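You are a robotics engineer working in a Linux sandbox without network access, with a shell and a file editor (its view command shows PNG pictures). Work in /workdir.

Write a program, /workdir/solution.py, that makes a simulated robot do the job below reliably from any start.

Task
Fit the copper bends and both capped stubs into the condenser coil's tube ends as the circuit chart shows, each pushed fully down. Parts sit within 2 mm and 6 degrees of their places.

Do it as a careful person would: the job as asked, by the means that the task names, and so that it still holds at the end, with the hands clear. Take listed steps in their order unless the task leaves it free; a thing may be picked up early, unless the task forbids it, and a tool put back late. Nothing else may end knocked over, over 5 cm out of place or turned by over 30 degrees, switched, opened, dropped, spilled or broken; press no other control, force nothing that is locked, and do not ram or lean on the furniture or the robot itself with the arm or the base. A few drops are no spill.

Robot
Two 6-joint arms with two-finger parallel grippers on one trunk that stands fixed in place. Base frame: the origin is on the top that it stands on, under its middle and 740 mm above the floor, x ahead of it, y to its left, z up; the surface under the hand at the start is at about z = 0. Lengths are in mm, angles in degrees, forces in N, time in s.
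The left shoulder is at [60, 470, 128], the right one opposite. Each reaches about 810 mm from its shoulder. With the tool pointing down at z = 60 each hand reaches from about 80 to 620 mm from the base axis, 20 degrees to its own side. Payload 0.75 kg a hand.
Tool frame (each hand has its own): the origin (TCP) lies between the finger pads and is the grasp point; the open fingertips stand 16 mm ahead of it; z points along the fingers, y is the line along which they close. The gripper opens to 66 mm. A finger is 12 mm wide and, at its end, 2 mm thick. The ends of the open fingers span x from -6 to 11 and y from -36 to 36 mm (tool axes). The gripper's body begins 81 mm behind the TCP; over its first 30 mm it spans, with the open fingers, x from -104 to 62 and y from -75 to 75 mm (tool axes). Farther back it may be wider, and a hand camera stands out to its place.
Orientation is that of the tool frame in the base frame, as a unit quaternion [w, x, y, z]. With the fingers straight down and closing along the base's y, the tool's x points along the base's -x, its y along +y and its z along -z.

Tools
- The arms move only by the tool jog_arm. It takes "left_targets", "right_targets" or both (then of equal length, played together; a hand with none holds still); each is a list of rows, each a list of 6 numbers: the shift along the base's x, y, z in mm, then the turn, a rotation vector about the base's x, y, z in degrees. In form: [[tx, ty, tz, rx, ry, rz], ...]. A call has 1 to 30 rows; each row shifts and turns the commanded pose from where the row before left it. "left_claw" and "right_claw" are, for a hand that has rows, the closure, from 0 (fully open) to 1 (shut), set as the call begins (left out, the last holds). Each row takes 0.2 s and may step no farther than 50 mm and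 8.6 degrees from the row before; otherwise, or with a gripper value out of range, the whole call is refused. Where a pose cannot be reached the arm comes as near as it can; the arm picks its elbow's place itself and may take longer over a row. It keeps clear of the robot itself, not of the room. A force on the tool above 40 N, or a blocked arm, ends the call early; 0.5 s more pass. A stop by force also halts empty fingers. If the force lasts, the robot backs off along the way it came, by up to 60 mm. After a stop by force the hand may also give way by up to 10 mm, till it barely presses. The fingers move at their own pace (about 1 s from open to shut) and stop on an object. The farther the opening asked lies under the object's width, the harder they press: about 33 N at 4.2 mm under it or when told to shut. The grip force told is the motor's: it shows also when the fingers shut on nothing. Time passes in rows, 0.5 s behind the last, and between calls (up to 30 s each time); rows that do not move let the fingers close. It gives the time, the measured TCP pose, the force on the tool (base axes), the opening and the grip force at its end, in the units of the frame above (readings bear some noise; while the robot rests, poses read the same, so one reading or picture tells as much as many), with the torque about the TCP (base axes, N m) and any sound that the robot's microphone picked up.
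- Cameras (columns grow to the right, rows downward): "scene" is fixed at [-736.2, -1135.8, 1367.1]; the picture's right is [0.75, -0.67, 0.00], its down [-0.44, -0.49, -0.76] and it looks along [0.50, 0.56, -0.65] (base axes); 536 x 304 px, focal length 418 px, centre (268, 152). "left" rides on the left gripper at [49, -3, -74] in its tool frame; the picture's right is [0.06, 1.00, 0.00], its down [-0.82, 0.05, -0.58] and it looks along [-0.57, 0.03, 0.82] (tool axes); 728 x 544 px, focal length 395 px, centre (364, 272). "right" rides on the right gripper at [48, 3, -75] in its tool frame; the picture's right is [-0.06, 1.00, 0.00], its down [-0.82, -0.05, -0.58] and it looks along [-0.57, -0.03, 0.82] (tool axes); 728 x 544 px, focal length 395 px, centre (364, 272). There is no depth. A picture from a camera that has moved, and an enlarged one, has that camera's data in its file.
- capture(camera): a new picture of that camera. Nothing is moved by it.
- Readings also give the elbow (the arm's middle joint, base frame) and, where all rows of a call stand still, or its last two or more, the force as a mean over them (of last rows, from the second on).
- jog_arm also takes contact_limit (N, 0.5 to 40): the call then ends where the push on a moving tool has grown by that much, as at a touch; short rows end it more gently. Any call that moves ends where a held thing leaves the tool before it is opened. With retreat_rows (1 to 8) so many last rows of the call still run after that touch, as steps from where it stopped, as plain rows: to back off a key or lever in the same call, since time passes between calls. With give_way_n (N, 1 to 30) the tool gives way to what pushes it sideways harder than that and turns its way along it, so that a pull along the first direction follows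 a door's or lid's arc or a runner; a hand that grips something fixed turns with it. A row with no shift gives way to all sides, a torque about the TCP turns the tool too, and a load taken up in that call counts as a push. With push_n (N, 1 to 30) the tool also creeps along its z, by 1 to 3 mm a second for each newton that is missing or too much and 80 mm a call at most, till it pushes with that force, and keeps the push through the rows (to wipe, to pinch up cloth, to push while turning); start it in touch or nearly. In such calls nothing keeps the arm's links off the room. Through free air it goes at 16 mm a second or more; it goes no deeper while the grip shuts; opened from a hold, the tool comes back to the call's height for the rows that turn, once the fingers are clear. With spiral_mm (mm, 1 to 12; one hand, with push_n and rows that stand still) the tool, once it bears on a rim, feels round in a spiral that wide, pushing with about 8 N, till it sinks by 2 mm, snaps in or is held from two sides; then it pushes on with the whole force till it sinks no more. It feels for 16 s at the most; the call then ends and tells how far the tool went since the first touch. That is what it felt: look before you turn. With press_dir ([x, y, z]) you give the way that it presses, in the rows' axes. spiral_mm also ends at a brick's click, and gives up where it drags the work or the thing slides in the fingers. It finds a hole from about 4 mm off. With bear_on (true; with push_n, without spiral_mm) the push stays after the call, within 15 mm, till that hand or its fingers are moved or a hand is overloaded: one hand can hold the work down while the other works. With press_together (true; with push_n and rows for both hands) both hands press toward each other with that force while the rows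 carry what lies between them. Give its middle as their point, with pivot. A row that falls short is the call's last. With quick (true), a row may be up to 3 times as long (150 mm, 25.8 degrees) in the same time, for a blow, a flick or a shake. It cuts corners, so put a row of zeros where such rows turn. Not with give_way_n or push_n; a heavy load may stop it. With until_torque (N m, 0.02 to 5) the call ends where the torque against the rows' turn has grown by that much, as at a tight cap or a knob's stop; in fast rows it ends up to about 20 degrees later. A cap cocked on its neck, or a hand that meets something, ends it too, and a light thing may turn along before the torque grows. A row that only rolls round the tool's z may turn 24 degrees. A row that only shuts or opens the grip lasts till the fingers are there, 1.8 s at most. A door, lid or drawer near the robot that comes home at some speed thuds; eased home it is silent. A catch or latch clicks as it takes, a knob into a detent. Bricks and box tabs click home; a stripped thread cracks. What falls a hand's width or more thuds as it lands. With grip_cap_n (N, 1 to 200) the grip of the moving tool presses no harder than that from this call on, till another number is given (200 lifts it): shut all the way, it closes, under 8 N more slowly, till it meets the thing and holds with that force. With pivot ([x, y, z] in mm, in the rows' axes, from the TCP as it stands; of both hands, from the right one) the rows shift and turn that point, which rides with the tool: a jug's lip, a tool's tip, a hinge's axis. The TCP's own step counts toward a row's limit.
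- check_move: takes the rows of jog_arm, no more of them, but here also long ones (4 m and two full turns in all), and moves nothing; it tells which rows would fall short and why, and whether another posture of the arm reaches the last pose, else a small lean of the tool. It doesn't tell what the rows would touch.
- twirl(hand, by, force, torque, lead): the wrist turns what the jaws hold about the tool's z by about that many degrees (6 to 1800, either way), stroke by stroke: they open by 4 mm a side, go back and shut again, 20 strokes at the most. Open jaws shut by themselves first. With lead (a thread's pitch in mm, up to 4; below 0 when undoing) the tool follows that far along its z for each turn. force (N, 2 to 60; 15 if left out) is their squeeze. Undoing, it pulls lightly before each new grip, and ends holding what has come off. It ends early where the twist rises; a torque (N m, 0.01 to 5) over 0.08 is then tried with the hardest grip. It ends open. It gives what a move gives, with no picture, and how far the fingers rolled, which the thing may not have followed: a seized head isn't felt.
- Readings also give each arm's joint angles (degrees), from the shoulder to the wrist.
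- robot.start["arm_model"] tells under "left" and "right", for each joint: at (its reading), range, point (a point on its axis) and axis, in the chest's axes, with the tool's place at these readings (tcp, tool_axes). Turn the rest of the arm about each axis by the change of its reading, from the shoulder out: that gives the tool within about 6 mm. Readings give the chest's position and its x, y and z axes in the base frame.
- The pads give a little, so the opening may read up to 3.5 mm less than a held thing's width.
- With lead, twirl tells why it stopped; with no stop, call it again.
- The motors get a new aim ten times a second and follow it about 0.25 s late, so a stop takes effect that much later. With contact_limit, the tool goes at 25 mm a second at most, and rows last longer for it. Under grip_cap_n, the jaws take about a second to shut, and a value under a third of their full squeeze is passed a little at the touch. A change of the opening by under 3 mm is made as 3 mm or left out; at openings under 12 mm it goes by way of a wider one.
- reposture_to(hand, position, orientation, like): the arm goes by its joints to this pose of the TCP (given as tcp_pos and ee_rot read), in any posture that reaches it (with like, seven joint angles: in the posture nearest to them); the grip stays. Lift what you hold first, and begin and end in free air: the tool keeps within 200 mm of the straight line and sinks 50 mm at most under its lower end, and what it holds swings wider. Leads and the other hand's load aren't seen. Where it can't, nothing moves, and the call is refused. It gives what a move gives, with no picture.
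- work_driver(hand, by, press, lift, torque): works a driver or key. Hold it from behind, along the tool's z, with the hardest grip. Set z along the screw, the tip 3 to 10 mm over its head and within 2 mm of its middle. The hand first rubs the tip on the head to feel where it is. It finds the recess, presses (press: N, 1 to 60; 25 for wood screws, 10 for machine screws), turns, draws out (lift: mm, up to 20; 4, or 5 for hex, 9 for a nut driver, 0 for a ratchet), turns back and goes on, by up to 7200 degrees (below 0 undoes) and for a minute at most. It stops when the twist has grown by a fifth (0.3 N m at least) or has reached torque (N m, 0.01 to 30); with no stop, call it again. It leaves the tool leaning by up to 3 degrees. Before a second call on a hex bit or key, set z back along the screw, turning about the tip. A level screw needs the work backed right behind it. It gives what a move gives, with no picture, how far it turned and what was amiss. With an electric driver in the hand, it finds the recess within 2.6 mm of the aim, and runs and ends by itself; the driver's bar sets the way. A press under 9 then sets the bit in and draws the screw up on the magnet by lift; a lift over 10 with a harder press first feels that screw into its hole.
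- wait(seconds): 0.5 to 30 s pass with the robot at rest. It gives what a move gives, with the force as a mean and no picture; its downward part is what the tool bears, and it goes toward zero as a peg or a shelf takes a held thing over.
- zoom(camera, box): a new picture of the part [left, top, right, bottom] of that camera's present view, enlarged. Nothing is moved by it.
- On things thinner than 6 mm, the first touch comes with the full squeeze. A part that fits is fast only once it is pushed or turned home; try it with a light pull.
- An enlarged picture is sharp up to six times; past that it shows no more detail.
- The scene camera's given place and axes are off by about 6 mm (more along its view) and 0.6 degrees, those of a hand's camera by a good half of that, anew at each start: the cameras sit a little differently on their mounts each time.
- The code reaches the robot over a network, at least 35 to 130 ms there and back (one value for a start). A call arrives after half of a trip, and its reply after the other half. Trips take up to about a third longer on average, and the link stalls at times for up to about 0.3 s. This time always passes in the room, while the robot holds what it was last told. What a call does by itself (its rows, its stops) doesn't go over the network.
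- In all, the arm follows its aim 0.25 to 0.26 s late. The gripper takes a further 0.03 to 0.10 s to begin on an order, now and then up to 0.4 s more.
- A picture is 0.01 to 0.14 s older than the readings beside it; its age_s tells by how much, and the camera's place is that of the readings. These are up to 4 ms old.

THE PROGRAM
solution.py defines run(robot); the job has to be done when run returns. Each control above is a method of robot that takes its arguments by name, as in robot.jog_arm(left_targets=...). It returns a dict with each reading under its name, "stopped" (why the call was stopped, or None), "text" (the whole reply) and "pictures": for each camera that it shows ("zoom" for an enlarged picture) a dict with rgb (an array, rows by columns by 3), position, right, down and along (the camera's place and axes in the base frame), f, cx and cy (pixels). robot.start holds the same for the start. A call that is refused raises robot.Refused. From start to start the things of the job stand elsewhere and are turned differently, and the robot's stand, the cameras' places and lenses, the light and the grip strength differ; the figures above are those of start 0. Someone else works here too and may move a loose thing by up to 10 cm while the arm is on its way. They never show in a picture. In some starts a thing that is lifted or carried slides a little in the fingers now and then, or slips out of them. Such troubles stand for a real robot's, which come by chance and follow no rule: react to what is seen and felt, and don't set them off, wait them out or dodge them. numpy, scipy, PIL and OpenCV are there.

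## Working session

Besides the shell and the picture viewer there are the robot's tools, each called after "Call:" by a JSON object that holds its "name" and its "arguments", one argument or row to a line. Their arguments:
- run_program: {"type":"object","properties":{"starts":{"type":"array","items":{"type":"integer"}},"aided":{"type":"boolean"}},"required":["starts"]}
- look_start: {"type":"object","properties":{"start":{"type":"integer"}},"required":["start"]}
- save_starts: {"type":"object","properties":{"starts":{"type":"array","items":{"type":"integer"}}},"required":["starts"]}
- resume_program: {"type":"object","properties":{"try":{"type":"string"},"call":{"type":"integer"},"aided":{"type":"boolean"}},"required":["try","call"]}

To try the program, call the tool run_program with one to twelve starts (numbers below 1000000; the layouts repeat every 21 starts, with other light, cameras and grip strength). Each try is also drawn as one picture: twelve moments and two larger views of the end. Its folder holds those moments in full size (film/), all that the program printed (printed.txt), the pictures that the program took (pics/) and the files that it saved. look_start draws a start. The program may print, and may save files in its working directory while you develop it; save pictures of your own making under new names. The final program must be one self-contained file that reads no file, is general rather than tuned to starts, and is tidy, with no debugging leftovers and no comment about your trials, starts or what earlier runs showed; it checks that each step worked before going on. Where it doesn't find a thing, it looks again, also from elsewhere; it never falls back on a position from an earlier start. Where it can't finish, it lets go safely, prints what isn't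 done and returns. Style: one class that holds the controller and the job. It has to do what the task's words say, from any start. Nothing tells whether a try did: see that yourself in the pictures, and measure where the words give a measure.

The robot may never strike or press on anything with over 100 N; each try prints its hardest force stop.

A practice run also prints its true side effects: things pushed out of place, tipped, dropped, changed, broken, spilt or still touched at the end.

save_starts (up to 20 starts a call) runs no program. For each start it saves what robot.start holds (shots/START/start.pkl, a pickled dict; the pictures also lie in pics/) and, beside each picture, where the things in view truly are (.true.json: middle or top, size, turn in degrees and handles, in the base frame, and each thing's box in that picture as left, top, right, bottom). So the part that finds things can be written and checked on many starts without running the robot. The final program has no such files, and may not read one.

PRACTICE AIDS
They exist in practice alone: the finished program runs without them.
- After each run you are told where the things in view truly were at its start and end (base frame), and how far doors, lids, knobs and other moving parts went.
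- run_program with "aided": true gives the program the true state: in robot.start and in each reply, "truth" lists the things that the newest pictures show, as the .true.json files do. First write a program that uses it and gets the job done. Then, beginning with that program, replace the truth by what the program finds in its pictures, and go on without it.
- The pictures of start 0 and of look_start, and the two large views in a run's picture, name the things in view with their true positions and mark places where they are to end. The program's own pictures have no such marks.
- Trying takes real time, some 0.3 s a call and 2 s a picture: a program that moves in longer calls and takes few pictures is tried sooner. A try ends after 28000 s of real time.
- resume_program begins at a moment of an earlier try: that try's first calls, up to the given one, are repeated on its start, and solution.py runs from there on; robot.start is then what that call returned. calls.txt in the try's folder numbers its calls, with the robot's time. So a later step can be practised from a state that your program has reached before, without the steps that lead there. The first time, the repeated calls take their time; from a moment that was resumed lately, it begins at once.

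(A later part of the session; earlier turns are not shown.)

Call:
{"name": "run_program", "arguments": {
  "starts": [50,42,31,33,37,41],
  "aided": true
}}

```text
start 50: the program ran to its end; ended at 1004 s after 606 calls; force stops 0; side effects: none; picture: runs/015_start50/film.png
truly, at the start (base frame, mm): short copper bend middle [11.0, 278.0, 22.0], turned 62.0 degrees; short copper bend middle [65.0, 136.0, 6.0], turned -99.0 degrees; short copper bend middle [163.0, 191.0, 32.0], turned -143.0 degrees; short copper bend middle [246.0, -401.0, 22.0], turned -131.0 degrees; short copper bend middle [87.0, -219.0, 27.0], turned 17.0 degrees; short copper bend middle [37.0, -131.0, 22.0], turned -19.0 degrees; short copper bend middle [157.0, -2.0, 10.0], turned 18.0 degrees; tall copper crossover middle [164.0, -258.0, 43.0], turned -90.0 degrees; blue outlet stub middle [116.0, 260.0, 42.0], turned -90.0 degrees; red inlet stub middle [116.0, -260.0, 42.0], turned -90.0 degrees; leaflet middle [477.0, 476.0, 133.0], turned -73.0 degrees; circuit chart middle [478.0, -455.0, 133.0], turned -106.0 degrees
truly, at the end (base frame, mm): short copper bend middle [280.0, 152.0, 147.0], turned -150.0 degrees; short copper bend middle [263.0, 86.0, 147.0], turned 90.0 degrees; short copper bend middle [297.0, 105.0, 147.0], turned 90.0 degrees; short copper bend middle [280.0, 38.0, 147.0], turned 30.0 degrees; short copper bend middle [280.0, -153.0, 147.0], turned -150.0 degrees; short copper bend middle [296.0, -86.0, 147.0], turned -90.0 degrees; short copper bend middle [280.0, -19.0, 147.0], turned -30.0 degrees; tall copper crossover middle [280.0, -19.0, 158.0], turned -120.0 degrees; blue outlet stub middle [263.0, 181.0, 157.0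], turned 150.0 degrees; red inlet stub middle [296.0, -181.0, 157.0], turned 40.0 degrees; circuit chart middle [478.0, -455.0, 133.0], turned -106.0 degrees; leaflet middle [477.0, 476.0, 133.0], turned -73.0 degrees

start 42: the program ran to its end; ended at 1052 s after 631 calls; force stops 0; side effects: none; picture: runs/015_start42/film.png
truly, at the start (base frame, mm): short copper bend middle [152.0, 355.0, 22.0], turned 57.0 degrees; short copper bend middle [211.0, 45.0, 22.0], turned -99.0 degrees; short copper bend middle [74.0, 57.0, 6.0], turned 90.0 degrees; short copper bend middle [180.0, 257.0, 27.0], turned 151.0 degrees; short copper bend middle [56.0, -235.0, 22.0], turned -97.0 degrees; short copper bend middle [161.0, -90.0, 32.0], turned 101.0 degrees; short copper bend middle [227.0, -34.0, 22.0], turned 82.0 degrees; short copper bend middle [102.0, -136.0, 32.0], turned 103.0 degrees; tall copper crossover middle [164.0, -258.0, 43.0], turned -90.0 degrees; blue outlet stub middle [116.0, 260.0, 42.0], turned -90.0 degrees; red inlet stub middle [116.0, -260.0, 42.0], turned -90.0 degrees; leaflet middle [459.0, 465.0, 133.0], turned -70.0 degrees; circuit chart middle [470.0, -480.0, 133.0], turned -108.0 degrees
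truly, at the end (base frame, mm): short copper bend middle [280.0, 153.0, 147.0], turned -150.0 degrees; short copper bend middle [263.0, -105.0, 147.0], turned 90.0 degrees; short copper bend middle [264.0, 85.0, 147.0], turned -90.0 degrees; short copper bend middle [296.0, 105.0, 147.0], turned 90.0 degrees; short copper bend middle [280.0, -152.0, 147.0], turned -150.0 degrees; short copper bend middle [280.0, -19.0, 147.0], turned 150.0 degrees; short copper bend middle [280.0, 38.0, 147.0], turned -150.0 degrees; short copper bend middle [296.0, -86.0, 147.0], turned 90.0 degrees; tall copper crossover middle [280.0, -19.0, 158.0], turned -120.0 degrees; blue outlet stub middle [263.0, 181.0, 157.0], turned 149.0 degrees; red inlet stub middle [296.0, -181.0, 157.0], turned 29.0 degrees; leaflet middle [459.0, 465.0, 133.0], turned -70.0 degrees; circuit chart middle [470.0, -480.0, 133.0], turned -108.0 degrees

start 31: the program ran to its end; ended at 853 s after 530 calls; force stops 0; side effects: none; picture: runs/015_start31/film.png
truly, at the start (base frame, mm): short copper bend middle [191.0, -120.0, 27.0], turned 137.0 degrees; short copper bend middle [176.0, 402.0, 22.0], turned -83.0 degrees; short copper bend middle [164.0, 47.0, 25.0], turned 127.0 degrees; short copper bend middle [219.0, 81.0, 22.0], turned 140.0 degrees; short copper bend middle [136.0, 262.0, 32.0], turned 150.0 degrees; short copper bend middle [163.0, -55.0, 32.0], turned 6.0 degrees; short copper bend middle [223.0, -285.0, 22.0], turned -167.0 degrees; tall copper crossover middle [164.0, -208.0, 43.0], turned -90.0 degrees; blue outlet stub middle [116.0, 310.0, 42.0], turned -90.0 degrees; red inlet stub middle [116.0, -210.0, 42.0], turned -90.0 degrees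; circuit chart middle [476.0, -403.0, 133.0], turned -106.0 degrees
truly, at the end (base frame, mm): short copper bend middle [264.0, -54.0, 147.0], turned -90.0 degrees; short copper bend middle [280.0, 203.0, 147.0], turned -150.0 degrees; short copper bend middle [280.0, 88.0, 147.0], turned -150.0 degrees; short copper bend middle [263.0, 136.0, 147.0], turned 90.0 degrees; short copper bend middle [296.0, 155.0, 147.0], turned -90.0 degrees; short copper bend middle [280.0, 31.0, 147.0], turned -30.0 degrees; short copper bend middle [280.0, -102.0, 147.0], turned -150.0 degrees; short copper bend middle [296.0, -36.0, 147.0], turned -90.0 degrees; tall copper crossover middle [280.0, 31.0, 158.0], turned -120.0 degrees; blue outlet stub middle [263.0, 231.0, 157.0], turned 158.0 degrees; red inlet stub middle [296.0, -131.0, 157.0], turned 30.0 degrees; circuit chart middle [476.0, -403.0, 133.0], turned -106.0 degrees; leaflet middle [464.0, 535.0, 133.0], turned -71.0 degrees

start 33: the program ran to its end; ended at 901 s after 528 calls; force stops 0; side effects: none; picture: runs/015_start33/film.png
truly, at the start (base frame, mm): short copper bend middle [116.0, 184.0, 32.0], turned 18.0 degrees; short copper bend middle [269.0, 357.0, 6.0], turned -67.0 degrees; short copper bend middle [15.0, 129.0, 22.0], turned 60.0 degrees; short copper bend middle [-25.0, 257.0, 22.0], turned -14.0 degrees; short copper bend middle [251.0, -255.0, 22.0], turned 126.0 degrees; short copper bend middle [142.0, 59.0, 27.0], turned 140.0 degrees; short copper bend middle [97.0, 268.0, 27.0], turned -14.0 degrees; short copper bend middle [217.0, 145.0, 22.0], turned -42.0 degrees; tall copper crossover middle [164.0, -208.0, 43.0], turned -90.0 degrees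; blue outlet stub middle [116.0, 310.0, 42.0], turned -90.0 degrees; red inlet stub middle [116.0, -210.0, 42.0], turned -90.0 degrees; circuit chart middle [461.0, -417.0, 133.0], turned -109.0 degrees
truly, at the end (base frame, mm): short copper bend middle [280.0, 88.0, 147.0], turned -150.0 degrees; short copper bend middle [280.0, 203.0, 147.0], turned -150.0 degrees; short copper bend middle [297.0, -36.0, 147.0], turned 90.0 degrees; short copper bend middle [263.0, 135.0, 147.0], turned -90.0 degrees; short copper bend middle [280.0, -103.0, 147.0], turned 30.0 degrees; short copper bend middle [264.0, -55.0, 147.0], turned 90.0 degrees; short copper bend middle [296.0, 155.0, 147.0], turned 90.0 degrees; short copper bend middle [280.0, 31.0, 147.0], turned -30.0 degrees; tall copper crossover middle [280.0, 31.0, 158.0], turned -120.0 degrees; blue outlet stub middle [263.0, 231.0, 157.0], turned 150.0 degrees; red inlet stub middle [297.0, -131.0, 157.0], turned 31.0 degrees; circuit chart middle [461.0, -417.0, 133.0], turned -109.0 degrees; leaflet middle [482.0, 504.0, 133.0], turned -73.0 degrees

start 37: the program ran to its end; ended at 861 s after 522 calls; force stops 0; side effects: none; picture: runs/015_start37/film.png
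truly, at the start (base frame, mm): short copper bend middle [129.0, -236.0, 32.0], turned -108.0 degrees; short copper bend middle [118.0, -160.0, 32.0], turned -139.0 degrees; short copper bend middle [54.0, -72.0, 22.0], turned -83.0 degrees; short copper bend middle [-34.0, 102.0, 22.0], turned 55.0 degrees; short copper bend middle [28.0, 154.0, 22.0], turned 73.0 degrees; short copper bend middle [198.0, -421.0, 22.0], turned 70.0 degrees; short copper bend middle [183.0, -64.0, 6.0], turned 158.0 degrees; short copper bend middle [1.0, -242.0, 22.0], turned 32.0 degrees; tall copper crossover middle [164.0, -308.0, 43.0], turned -90.0 degrees; blue outlet stub middle [116.0, 210.0, 42.0], turned -90.0 degrees; red inlet stub middle [116.0, -310.0, 42.0], turned -90.0 degrees; leaflet middle [476.0, 416.0, 133.0], turned -71.0 degrees; circuit chart middle [478.0, -505.0, 133.0], turned -106.0 degrees
truly, at the end (base frame, mm): short copper bend middle [297.0, -135.0, 147.0], turned 90.0 degrees; short copper bend middle [280.0, -69.0, 147.0], turned 150.0 degrees; short copper bend middle [264.0, 35.0, 147.0], turned -90.0 degrees; short copper bend middle [297.0, 55.0, 147.0], turned 90.0 degrees; short copper bend middle [280.0, 103.0, 147.0], turned -150.0 degrees; short copper bend middle [280.0, -203.0, 147.0], turned -150.0 degrees; short copper bend middle [280.0, -12.0, 147.0], turned 30.0 degrees; short copper bend middle [264.0, -155.0, 147.0], turned 90.0 degrees; tall copper crossover middle [280.0, -69.0, 158.0], turned -120.0 degrees; blue outlet stub middle [263.0, 131.0, 157.0], turned 150.0 degrees; red inlet stub middle [296.0, -231.0, 157.0], turned 0.0 degrees; leaflet middle [476.0, 416.0, 133.0], turned -71.0 degrees; circuit chart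 middle [478.0, -505.0, 133.0], turned -106.0 degrees

start 41: the program ran to its end; ended at 1023 s after 629 calls; force stops 0; side effects: none; picture: runs/015_start41/film.png
truly, at the start (base frame, mm): short copper bend middle [53.0, -241.0, 22.0], turned 56.0 degrees; short copper bend middle [78.0, 66.0, 22.0], turned 117.0 degrees; short copper bend middle [161.0, 320.0, 11.0], turned -122.0 degrees; short copper bend middle [112.0, 166.0, 32.0], turned 132.0 degrees; short copper bend middle [38.0, 230.0, 22.0], turned 107.0 degrees; short copper bend middle [225.0, -372.0, 22.0], turned 66.0 degrees; short copper bend middle [207.0, -57.0, 6.0], turned -88.0 degrees; short copper bend middle [225.0, -115.0, 22.0], turned 88.0 degrees; tall copper crossover middle [164.0, -258.0, 43.0], turned -90.0 degrees; blue outlet stub middle [116.0, 260.0, 42.0], turned -90.0 degrees; red inlet stub middle [116.0, -260.0, 42.0], turned -90.0 degrees; circuit chart middle [478.0, -484.0, 133.0], turned -105.0 degrees
truly, at the end (base frame, mm): short copper bend middle [264.0, -105.0, 147.0], turned 90.0 degrees; short copper bend middle [280.0, 38.0, 147.0], turned -150.0 degrees; short copper bend middle [280.0, 153.0, 147.0], turned 30.0 degrees; short copper bend middle [264.0, 86.0, 147.0], turned -90.0 degrees; short copper bend middle [297.0, 105.0, 147.0], turned -90.0 degrees; short copper bend middle [280.0, -152.0, 147.0], turned -150.0 degrees; short copper bend middle [280.0, -19.0, 147.0], turned -30.0 degrees; short copper bend middle [296.0, -86.0, 147.0], turned 90.0 degrees; tall copper crossover middle [280.0, -19.0, 158.0], turned -120.0 degrees; blue outlet stub middle [263.0, 181.0, 157.0], turned 150.0 degrees; red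 inlet stub middle [296.0, -181.0, 157.0], turned 30.0 degrees; circuit chart middle [478.0, -484.0, 133.0], turned -105.0 degrees; leaflet middle [486.0, 455.0, 133.0], turned -75.0 degrees
```

```bash
cd /workdir && ls && cat lg.sh && cat build.sh && wc -l src/*
```

```text
an1.py
build.sh
cal1.py
cal2.py
cal3.py
cal4.py
cl.py
core.py
dev_base.py
e1.py
e2.py
e3.py
e4.py
e5.py
e6.py
e7.py
e8.py
fr.py
kin.py
ld.py
lg.sh
mont.py
ov.py
pics
runs
shots
solution.py
src
start0
sub.py
t1.py
t10.py
t11.py
t12.py
t13.py
t14.py
t15.py
t15h.py
t16.py
t17.py
t18.py
t2.py
t20.py
t21.py
t22.py
t23.py
t24.py
t25.py
t26.py
t3.py
t4.py
t4b.py
t5.py
t6.py
t7.py
t8.py
t9.py
tdbg.py
tdbg2.py
tmp
tplan.py
vis.py
xl.py
xlib.py
#!/bin/bash
# unusual lines of logs
for r in "$@"; do echo "== $r"; grep -v -E ' hold True| inspect True| pick True| proud -?[01]\.| plan .*direct=True| insert True| home True| chart True| bearings True|push True [^N]*5N[^N]*10N[^N]*$| press 3 |coil False' runs/$r/log.txt | sed -E 's/(survey missing [0-9]+).*/\1/' | cut -c1-${W:-170}; done
#!/bin/bash
# build.sh exp.py : dev solution ; build.sh : final
cd /workdir
cat src/[0-8]*.py > core.py
if [ -n "$1" ]; then cat core.py dev_base.py "$@" > solution.py; else cat src/*.py > solution.py; fi
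python3 -m pyflakes solution.py 2>/dev/null | head -20; python3 -c "import solution"
   41 src/00_head.py
  105 src/10_geometry.py
  204 src/20_vision.py
  126 src/25_parts.py
   36 src/27_chart.py
  149 src/30_room.py
  354 src/40_core.py
   31 src/45_bearings.py
  181 src/50_find.py
   90 src/60_plan.py
  159 src/70_handle.py
   67 src/80_job.py
    4 src/90_run.py
 1547 total
```

```bash
cd /workdir && ./lg.sh 015_start50 015_start42 015_start31 | head -200
```

```text
== 015_start50
59 124s  ADDED blue [329.6, 114.8, 32.0]y0t0 0.66 
59 124s survey missing 0
142 248s plan (2, 3) 9.3 left g2.5 w51 direct=False 4s
161 284s put_down short[28.3, 132.6, 20.1]y30t0
201 343s plan (13, 4) 11.9 left g5.5 w13 direct=False 3s
215 367s  TRAVEL FAILED left [321.1, 347.4, 76.4] [25.3, -275.8, 33.2, -5.3, 3.6, -106.9]
216 369s  TRAVEL FAILED left [321.1, 347.4, 76.4] [29.2, -278.0, 77.0, -4.9, 2.9, -106.8]
225 389s put_down short[315.0, 330.4, 23.1]y-150t1
267 452s plan (5, 15) 25.6 right g4.0 w13 direct=False 5s
289 497s put_down short[52.2, 93.3, 9.8]y60t91
294 509s plan (5, 15) 13.3 right g2.5 w51 direct=False 6s
296 521s  TRAVEL FAILED right [75.8, 81.2, 45.4] [176.5, -495.0, 272.6, -6.3, -37.2, 27.3]
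296 521s pick False short[54.2, 92.0, 5.6]y61t90 v294 n4 [(194, 0.99)] best[(195, 0.99)] w 62.9 False
301 531s plan (5, 15) 10.1 left g2.5 w51 direct=False 5s
306 543s  OUT OF REACH ["left hand out of reach, approached as far as the arm can: row 4 (row 4: the arm would meet the robot's body; short by 4.0 mm and 0.0 degrees)"]
306 543s  REACH FAILED left [52.7, 92.6, 16.8] [4.6, -1.4, 1.2, 0.7, 0.4, 0.1]
309 546s  OUT OF REACH ["left hand out of reach, approached as far as the arm can: row 1 (row 1: the arm would meet the robot's body; short by 7.0 mm and 1.0 degrees)"]
309 546s  REACH FAILED left [52.7, 92.6, 18.5] [0.6, -0.4, 3.0, -0.4, 0.1, 0.1]
311 549s pick False short[55.1, 91.3, 6.3]y61t91 v304 n1 [(144, 0.92)] best[(144, 0.92)] w 63.0 False
315 553s plan (5, 15) 9.9 left g2.5 w51 direct=False 4s
322 566s  OUT OF REACH ["left hand out of reach, approached as far as the arm can: row 4 (row 4: the arm would meet the robot's body; short by 4.0 mm and 0.0 degrees)"]
322 566s  REACH FAILED left [52.7, 92.5, 16.8] [5.5, -2.6, 2.4, -0.0, 0.1, 0.2]
335 588s put_down short[28.9, 110.7, 20.0]y30t0
606 1004s END []
== 015_start42
52 107s survey missing 0
57 116s plan (10, 1) 9.0 left g2.5 w51 direct=False 2s
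73 143s put_down short[209.4, 373.0, 25.7]y-180t0
96 177s  LINEUP FAILED left [-0.8, 2.7, -3.2, 0.5, -0.0, 0.2]
143 241s  proud 2.04 v143 n3 [(43, 0.88)] best[(52, 0.85)] TRUE[297.0, 105.0, 147.0]y90t0
147 245s  proud 3.03 v147 n3 [(70, 0.85)] best[(80, 0.84)] TRUE[297.0, 105.0, 147.0]y90t0
162 269s plan (2, 3) 23.3 left g2.5 w51 direct=False 5s
181 306s put_down short[27.3, 110.7, 10.0]y120t91
185 309s plan (2, 3) 9.5 left g2.5 w51 direct=False 4s
201 342s put_down short[7.5, 111.5, 21.3]y29t0
205 351s  REMOVED short[51.7, -233.3, 21.5]y80t0 TRUE[56.0, -235.0, 22.0]y-97t0
245 410s  ADDED short[50.7, -221.7, 27.3]y-90t15 0.52 TRUE[56.0, -235.0, 22.0]y-97t0
245 410s survey missing 0
249 415s plan (13, 4) 8.9 right g2.5 w51 direct=False 5s
252 432s  OUT OF REACH ["right hand out of reach, approached as far as the arm can: row 26 (row 26: the arm would meet the robot's body; short by 4.0 mm and 0.0 degrees)"
252 432s  TRAVEL FAILED right [178.2, 50.8, 50.9] [-9.5, -27.4, 41.4, -1.3, -0.5, -0.1]
252 432s pick False short[212.5, 44.8, 21.6]y80t0 v249 n3 [(146, 0.99)] best[(148, 0.99)] w 63.0 False
256 435s plan (13, 4) 8.9 right g2.5 w51 direct=False 4s
258 444s  OUT OF REACH ["right hand out of reach, approached as far as the arm can: row 5 (row 5: the arm would meet the robot's body; short by 3.0 mm and 1.0 degrees)"]
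258 444s  TRAVEL FAILED right [179.5, 51.5, 51.1] [-0.8, -1.7, 7.0, 0.4, 1.3, 1.0]
258 444s pick False short[213.6, 45.3, 21.6]y80t0 v256 n4 [(172, 1.0)] best[(172, 1.0)] w 63.0 False
262 448s plan (13, 4) 10.9 left g2.5 w51 direct=False 5s
282 490s put_down short[28.1, 108.2, 26.5]y30t1
285 493s  REMOVED short[50.7, -221.7, 27.3]y-90t15 TRUE[56.0, -235.0, 22.0]y-97t0
328 568s  ADDED short[53.2, -230.4, 21.5]y90t0 0.52 TRUE[56.0, -235.0, 22.0]y-97t0
328 568s survey missing 0
412 696s plan (7, 8) 8.9 left g2.5 w51 direct=False 5s
433 747s put_down short[29.8, 108.4, 27.9]y90t1
631 1052s END []
== 015_start31
53 119s survey missing 0
59 135s plan (10, 1) 11.6 left g5.2 w13 direct=False 3s
77 172s put_down short[230.5, 400.8, 25.7]y0t1
332 549s  LINEUP FAILED right [-2.3, -2.2, 0.8, 0.0, 0.1, 0.1]
371 601s  hold False [-1.2, 6.2, -1.2, -9.0, -5.2, 1.4] v371 n36 [(48, 0.55)] best[(61, 0.77)] short[284.2, -97.4, 184.1]y31t10 TRUE[280.0, -98.0, 184.0]y-148t12
371 601s insert False (18, 9)
379 615s put_down short[229.6, -299.8, 22.3]y1t1
530 853s END []
```

```bash
cd /workdir && ./lg.sh 015_start33 015_start37 015_start41; ls runs/015_start50 runs/015_start50/film; tail -30 runs/015_start50/log.txt | cut -c1-200
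```

```text
== 015_start33
52 121s survey missing 0
57 129s plan (10, 1) 24.5 left g4.0 w13 direct=False 3s
74 161s put_down short[244.0, 402.0, 9.9]y60t91
78 165s plan (10, 1) 10.1 left g2.5 w51 direct=False 4s
93 199s put_down short[266.3, 379.9, 23.8]y0t1
387 673s  push False [0.7, 0.2, 12.7] 5N[4.0, 4.4, 11.7]F13
528 901s END []
== 015_start37
45 96s survey missing 0
178 311s plan (13, 4) 25.4 right g4.0 w13 direct=False 3s
194 341s put_down short[30.4, -113.0, 6.2]y30t90
198 344s plan (13, 4) 12.5 right g2.5 w51 direct=False 4s
214 378s put_down short[11.4, -114.3, 20.2]y90t1
522 861s END []
== 015_start41
39 86s survey missing 0
43 90s plan (10, 1) 25.0 left g4.1 w13 direct=False 2s
46 98s pick False short[161.3, 320.0, 10.9]y-122t95 v46 n1 [None] best[] w 22.4 False
49 103s  REMOVED short[161.3, 320.0, 10.9]y-122t95 
49 103s inspect False short[161.3, 320.0, 10.9]y-122t95 v49 n0 [] best[] 
53 107s plan (10, 1) 23.0 left g2.5 w51 direct=False 3s
70 133s put_down short[249.8, 348.5, 11.8]y-60t90
74 136s plan (10, 1) 9.5 left g2.5 w51 direct=False 3s
90 169s put_down short[267.6, 371.6, 23.4]y1t0
216 STOP stopped in row 5 (left hand): the held thing left the tool; the commanded pose is now the measured one
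216 367s insert False (13, 4)
216 367s DROPPED at [78.3, 66.4, 38.2]
220 371s  ADDED short[75.1, 77.2, 27.3]y120t15 0.81 TRUE[77.0, 74.0, 22.0]y114t0
220 371s after drop missing 0
261 432s plan (5, 15) 25.1 right g4.0 w13 direct=False 4s
285 480s put_down short[25.6, -111.9, 5.5]y90t90
289 486s plan (5, 15) 13.1 right g2.5 w51 direct=False 5s
307 523s put_down short[3.0, -108.9, 21.6]y90t0
350 582s plan (16, 17) 8.9 right g2.5 w51 direct=False 4s
369 620s put_down short[25.5, -108.1, 22.1]y-150t0
431 715s  push True [0.5, 0.3, 10.1] 5N[0.6, -0.1, 9.6]F10 6N[1.0, -1.0, 0.1]F5 10N[1.0, -0.6, -0.3]F15
461 760s  hold False [0.0, 0.0, 0.0, 0.0, 0.0, 0.0] v461 n36 [(48, 0.58)] best[(52, 0.63)] short[282.7, -155.0, 181.7]y-151t2 TRUE[285.0, -156.0, 183.0]y28t13
461 760s insert False (18, 9)
472 781s put_down short[225.5, -372.4, 29.1]y0t1
533 870s  proud 2.09 v533 n3 [(71, 0.97)] best[(82, 0.91)] TRUE[280.0, -19.0, 147.0]y-30t0 TRUE[280.0, -18.0, 159.0]y-120t2
629 1023s END []
runs/015_start50:
calls.txt
dev.pkl
film
film.png
log.txt
pics
printed.txt
solution.py

runs/015_start50/film:
00_0s.png
01_40s.png
02_81s.png
03_109s.png
04_162s.png
05_236s.png
06_335s.png
07_471s.png
08_650s.png
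09_762s.png
10_893s.png
11_1004s.png
493 822s inspect True cross[167.7, -254.9, 43.5]y90t1 v493 n3 [(172, 0.88)] best[(182, 0.9)] TRUE[164.0, -258.0, 43.0]y-90t0
493 822s plan (14, 6) 0.7 right g0.0 w13 direct=True 0s
500 835s pick True cross[167.3, -254.0, 43.1]y90t1 v496 n1 [(155, 0.95)] best[(155, 0.95)] w 9.4 [-0.2, -0.3, -1.7, 0.4, -0.2, -0.1]
503 840s  hold True [-0.2, -1.2, -1.8, 1.6, -0.6, 0.2] v503 n5 [(112, 0.95)] best[(112, 0.95)] cross[285.0, -12.9, 186.3]y60t3 TRUE[283.0, -17.0, 186.0]y-121t3
509 849s  push True [0.0, -0.6, 12.9] 5N[0.8, 1.7, 0.6]F7 10N[1.0, 2.1, 0.6]F14
510 849s  proud 0.98 v510 n3 [(74, 1.0)] best[(91, 0.98)] TRUE[280.0, -19.0, 147.0]y-30t0 TRUE[280.0, -19.0, 158.0]y-120t0
513 852s insert True (14, 6)
514 852s  proud 0.79 v514 n3 [(87, 0.99)] best[(103, 1.0)] TRUE[280.0, -19.0, 147.0]y-30t0 TRUE[280.0, -19.0, 158.0]y-120t0
524 869s  home True 8N[-0.5, 0.0, 0.6]F14 20N[-0.6, 0.1, 0.7]F27
529 880s inspect True blue [116.4, 262.1, 41.8]y0t1 v529 n1 [(97, 0.97)] best[(97, 0.97)] TRUE[116.0, 260.0, 42.0]y-90t0
529 880s plan (0,) 0.2 left g0.0 w16 direct=True 0s
538 893s pick True blue [116.0, 262.3, 41.7]y-0t1 v532 n1 [(99, 0.89)] best[(99, 0.89)] w 14.1 [-0.1, 0.1, -0.5, -0.3, -0.1, -0.2]
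541 904s  coil False None [(40, 1.0)]
542 904s  hold True [0.3, 0.0, -0.8, 0.1, 1.3, -0.1] v542 n5 [(76, 0.93)] best[(77, 0.95)] blue [263.7, 180.9, 193.1]y-119t3 TRUE[263.0, 177.0, 192.0]y151t3
549 913s  push True [-1.1, 0.9, 12.9] 5N[0.1, 0.8, 0.4]F10 10N[0.3, 0.6, 0.4]F16
550 913s  proud 0.39 v550 n3 [(45, 0.99)] best[(61, 0.95)] TRUE[263.0, 181.0, 157.0]y150t1
553 918s insert True (0,)
554 918s  proud -0.22 v554 n3 [(79, 1.0)] best[(99, 1.0)] TRUE[263.0, 181.0, 157.0]y150t0
564 936s  home True 8N[0.2, 0.8, 0.4]F8 20N[2.0, -0.1, 0.4]F24
569 947s inspect True red s[119.0, -256.7, 42.3]y0t1 v569 n3 [(116, 0.91)] best[(116, 0.91)] TRUE[116.0, -260.0, 42.0]y-90t0
569 947s plan (19,) 0.2 right g0.0 w16 direct=True 0s
578 960s pick True red s[118.8, -256.5, 43.0]y0t1 v572 n1 [(99, 0.89)] best[(99, 0.89)] w 14.1 [-0.6, 0.0, 0.5, 0.0, -0.3, 0.1]
581 972s  coil False None [(43, 1.0)]
582 972s  hold True [0.7, 0.1, 0.1, 0.4, 1.8, -0.0] v582 n5 [(84, 0.95)] best[(86, 0.98)] red s[299.5, -173.4, 190.5]y120t4 TRUE[296.0, -176.0, 191.0]y40t3
589 981s  push True [-0.6, -0.7, 15.4] 5N[0.9, -1.2, 0.1]F12 10N[0.9, -1.3, 0.1]F16
590 981s  proud 0.81 v590 n3 [(49, 0.98)] best[(64, 0.94)] TRUE[296.0, -181.0, 157.0]y40t0
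593 985s insert True (19,)
594 985s  proud 0.29 v594 n3 [(80, 1.0)] best[(96, 1.0)] TRUE[296.0, -181.0, 157.0]y40t0
605 1000s  home True 8N[0.3, 0.6, -0.4]F13 20N[1.6, 2.2, -0.4]F27
606 1004s END []
```

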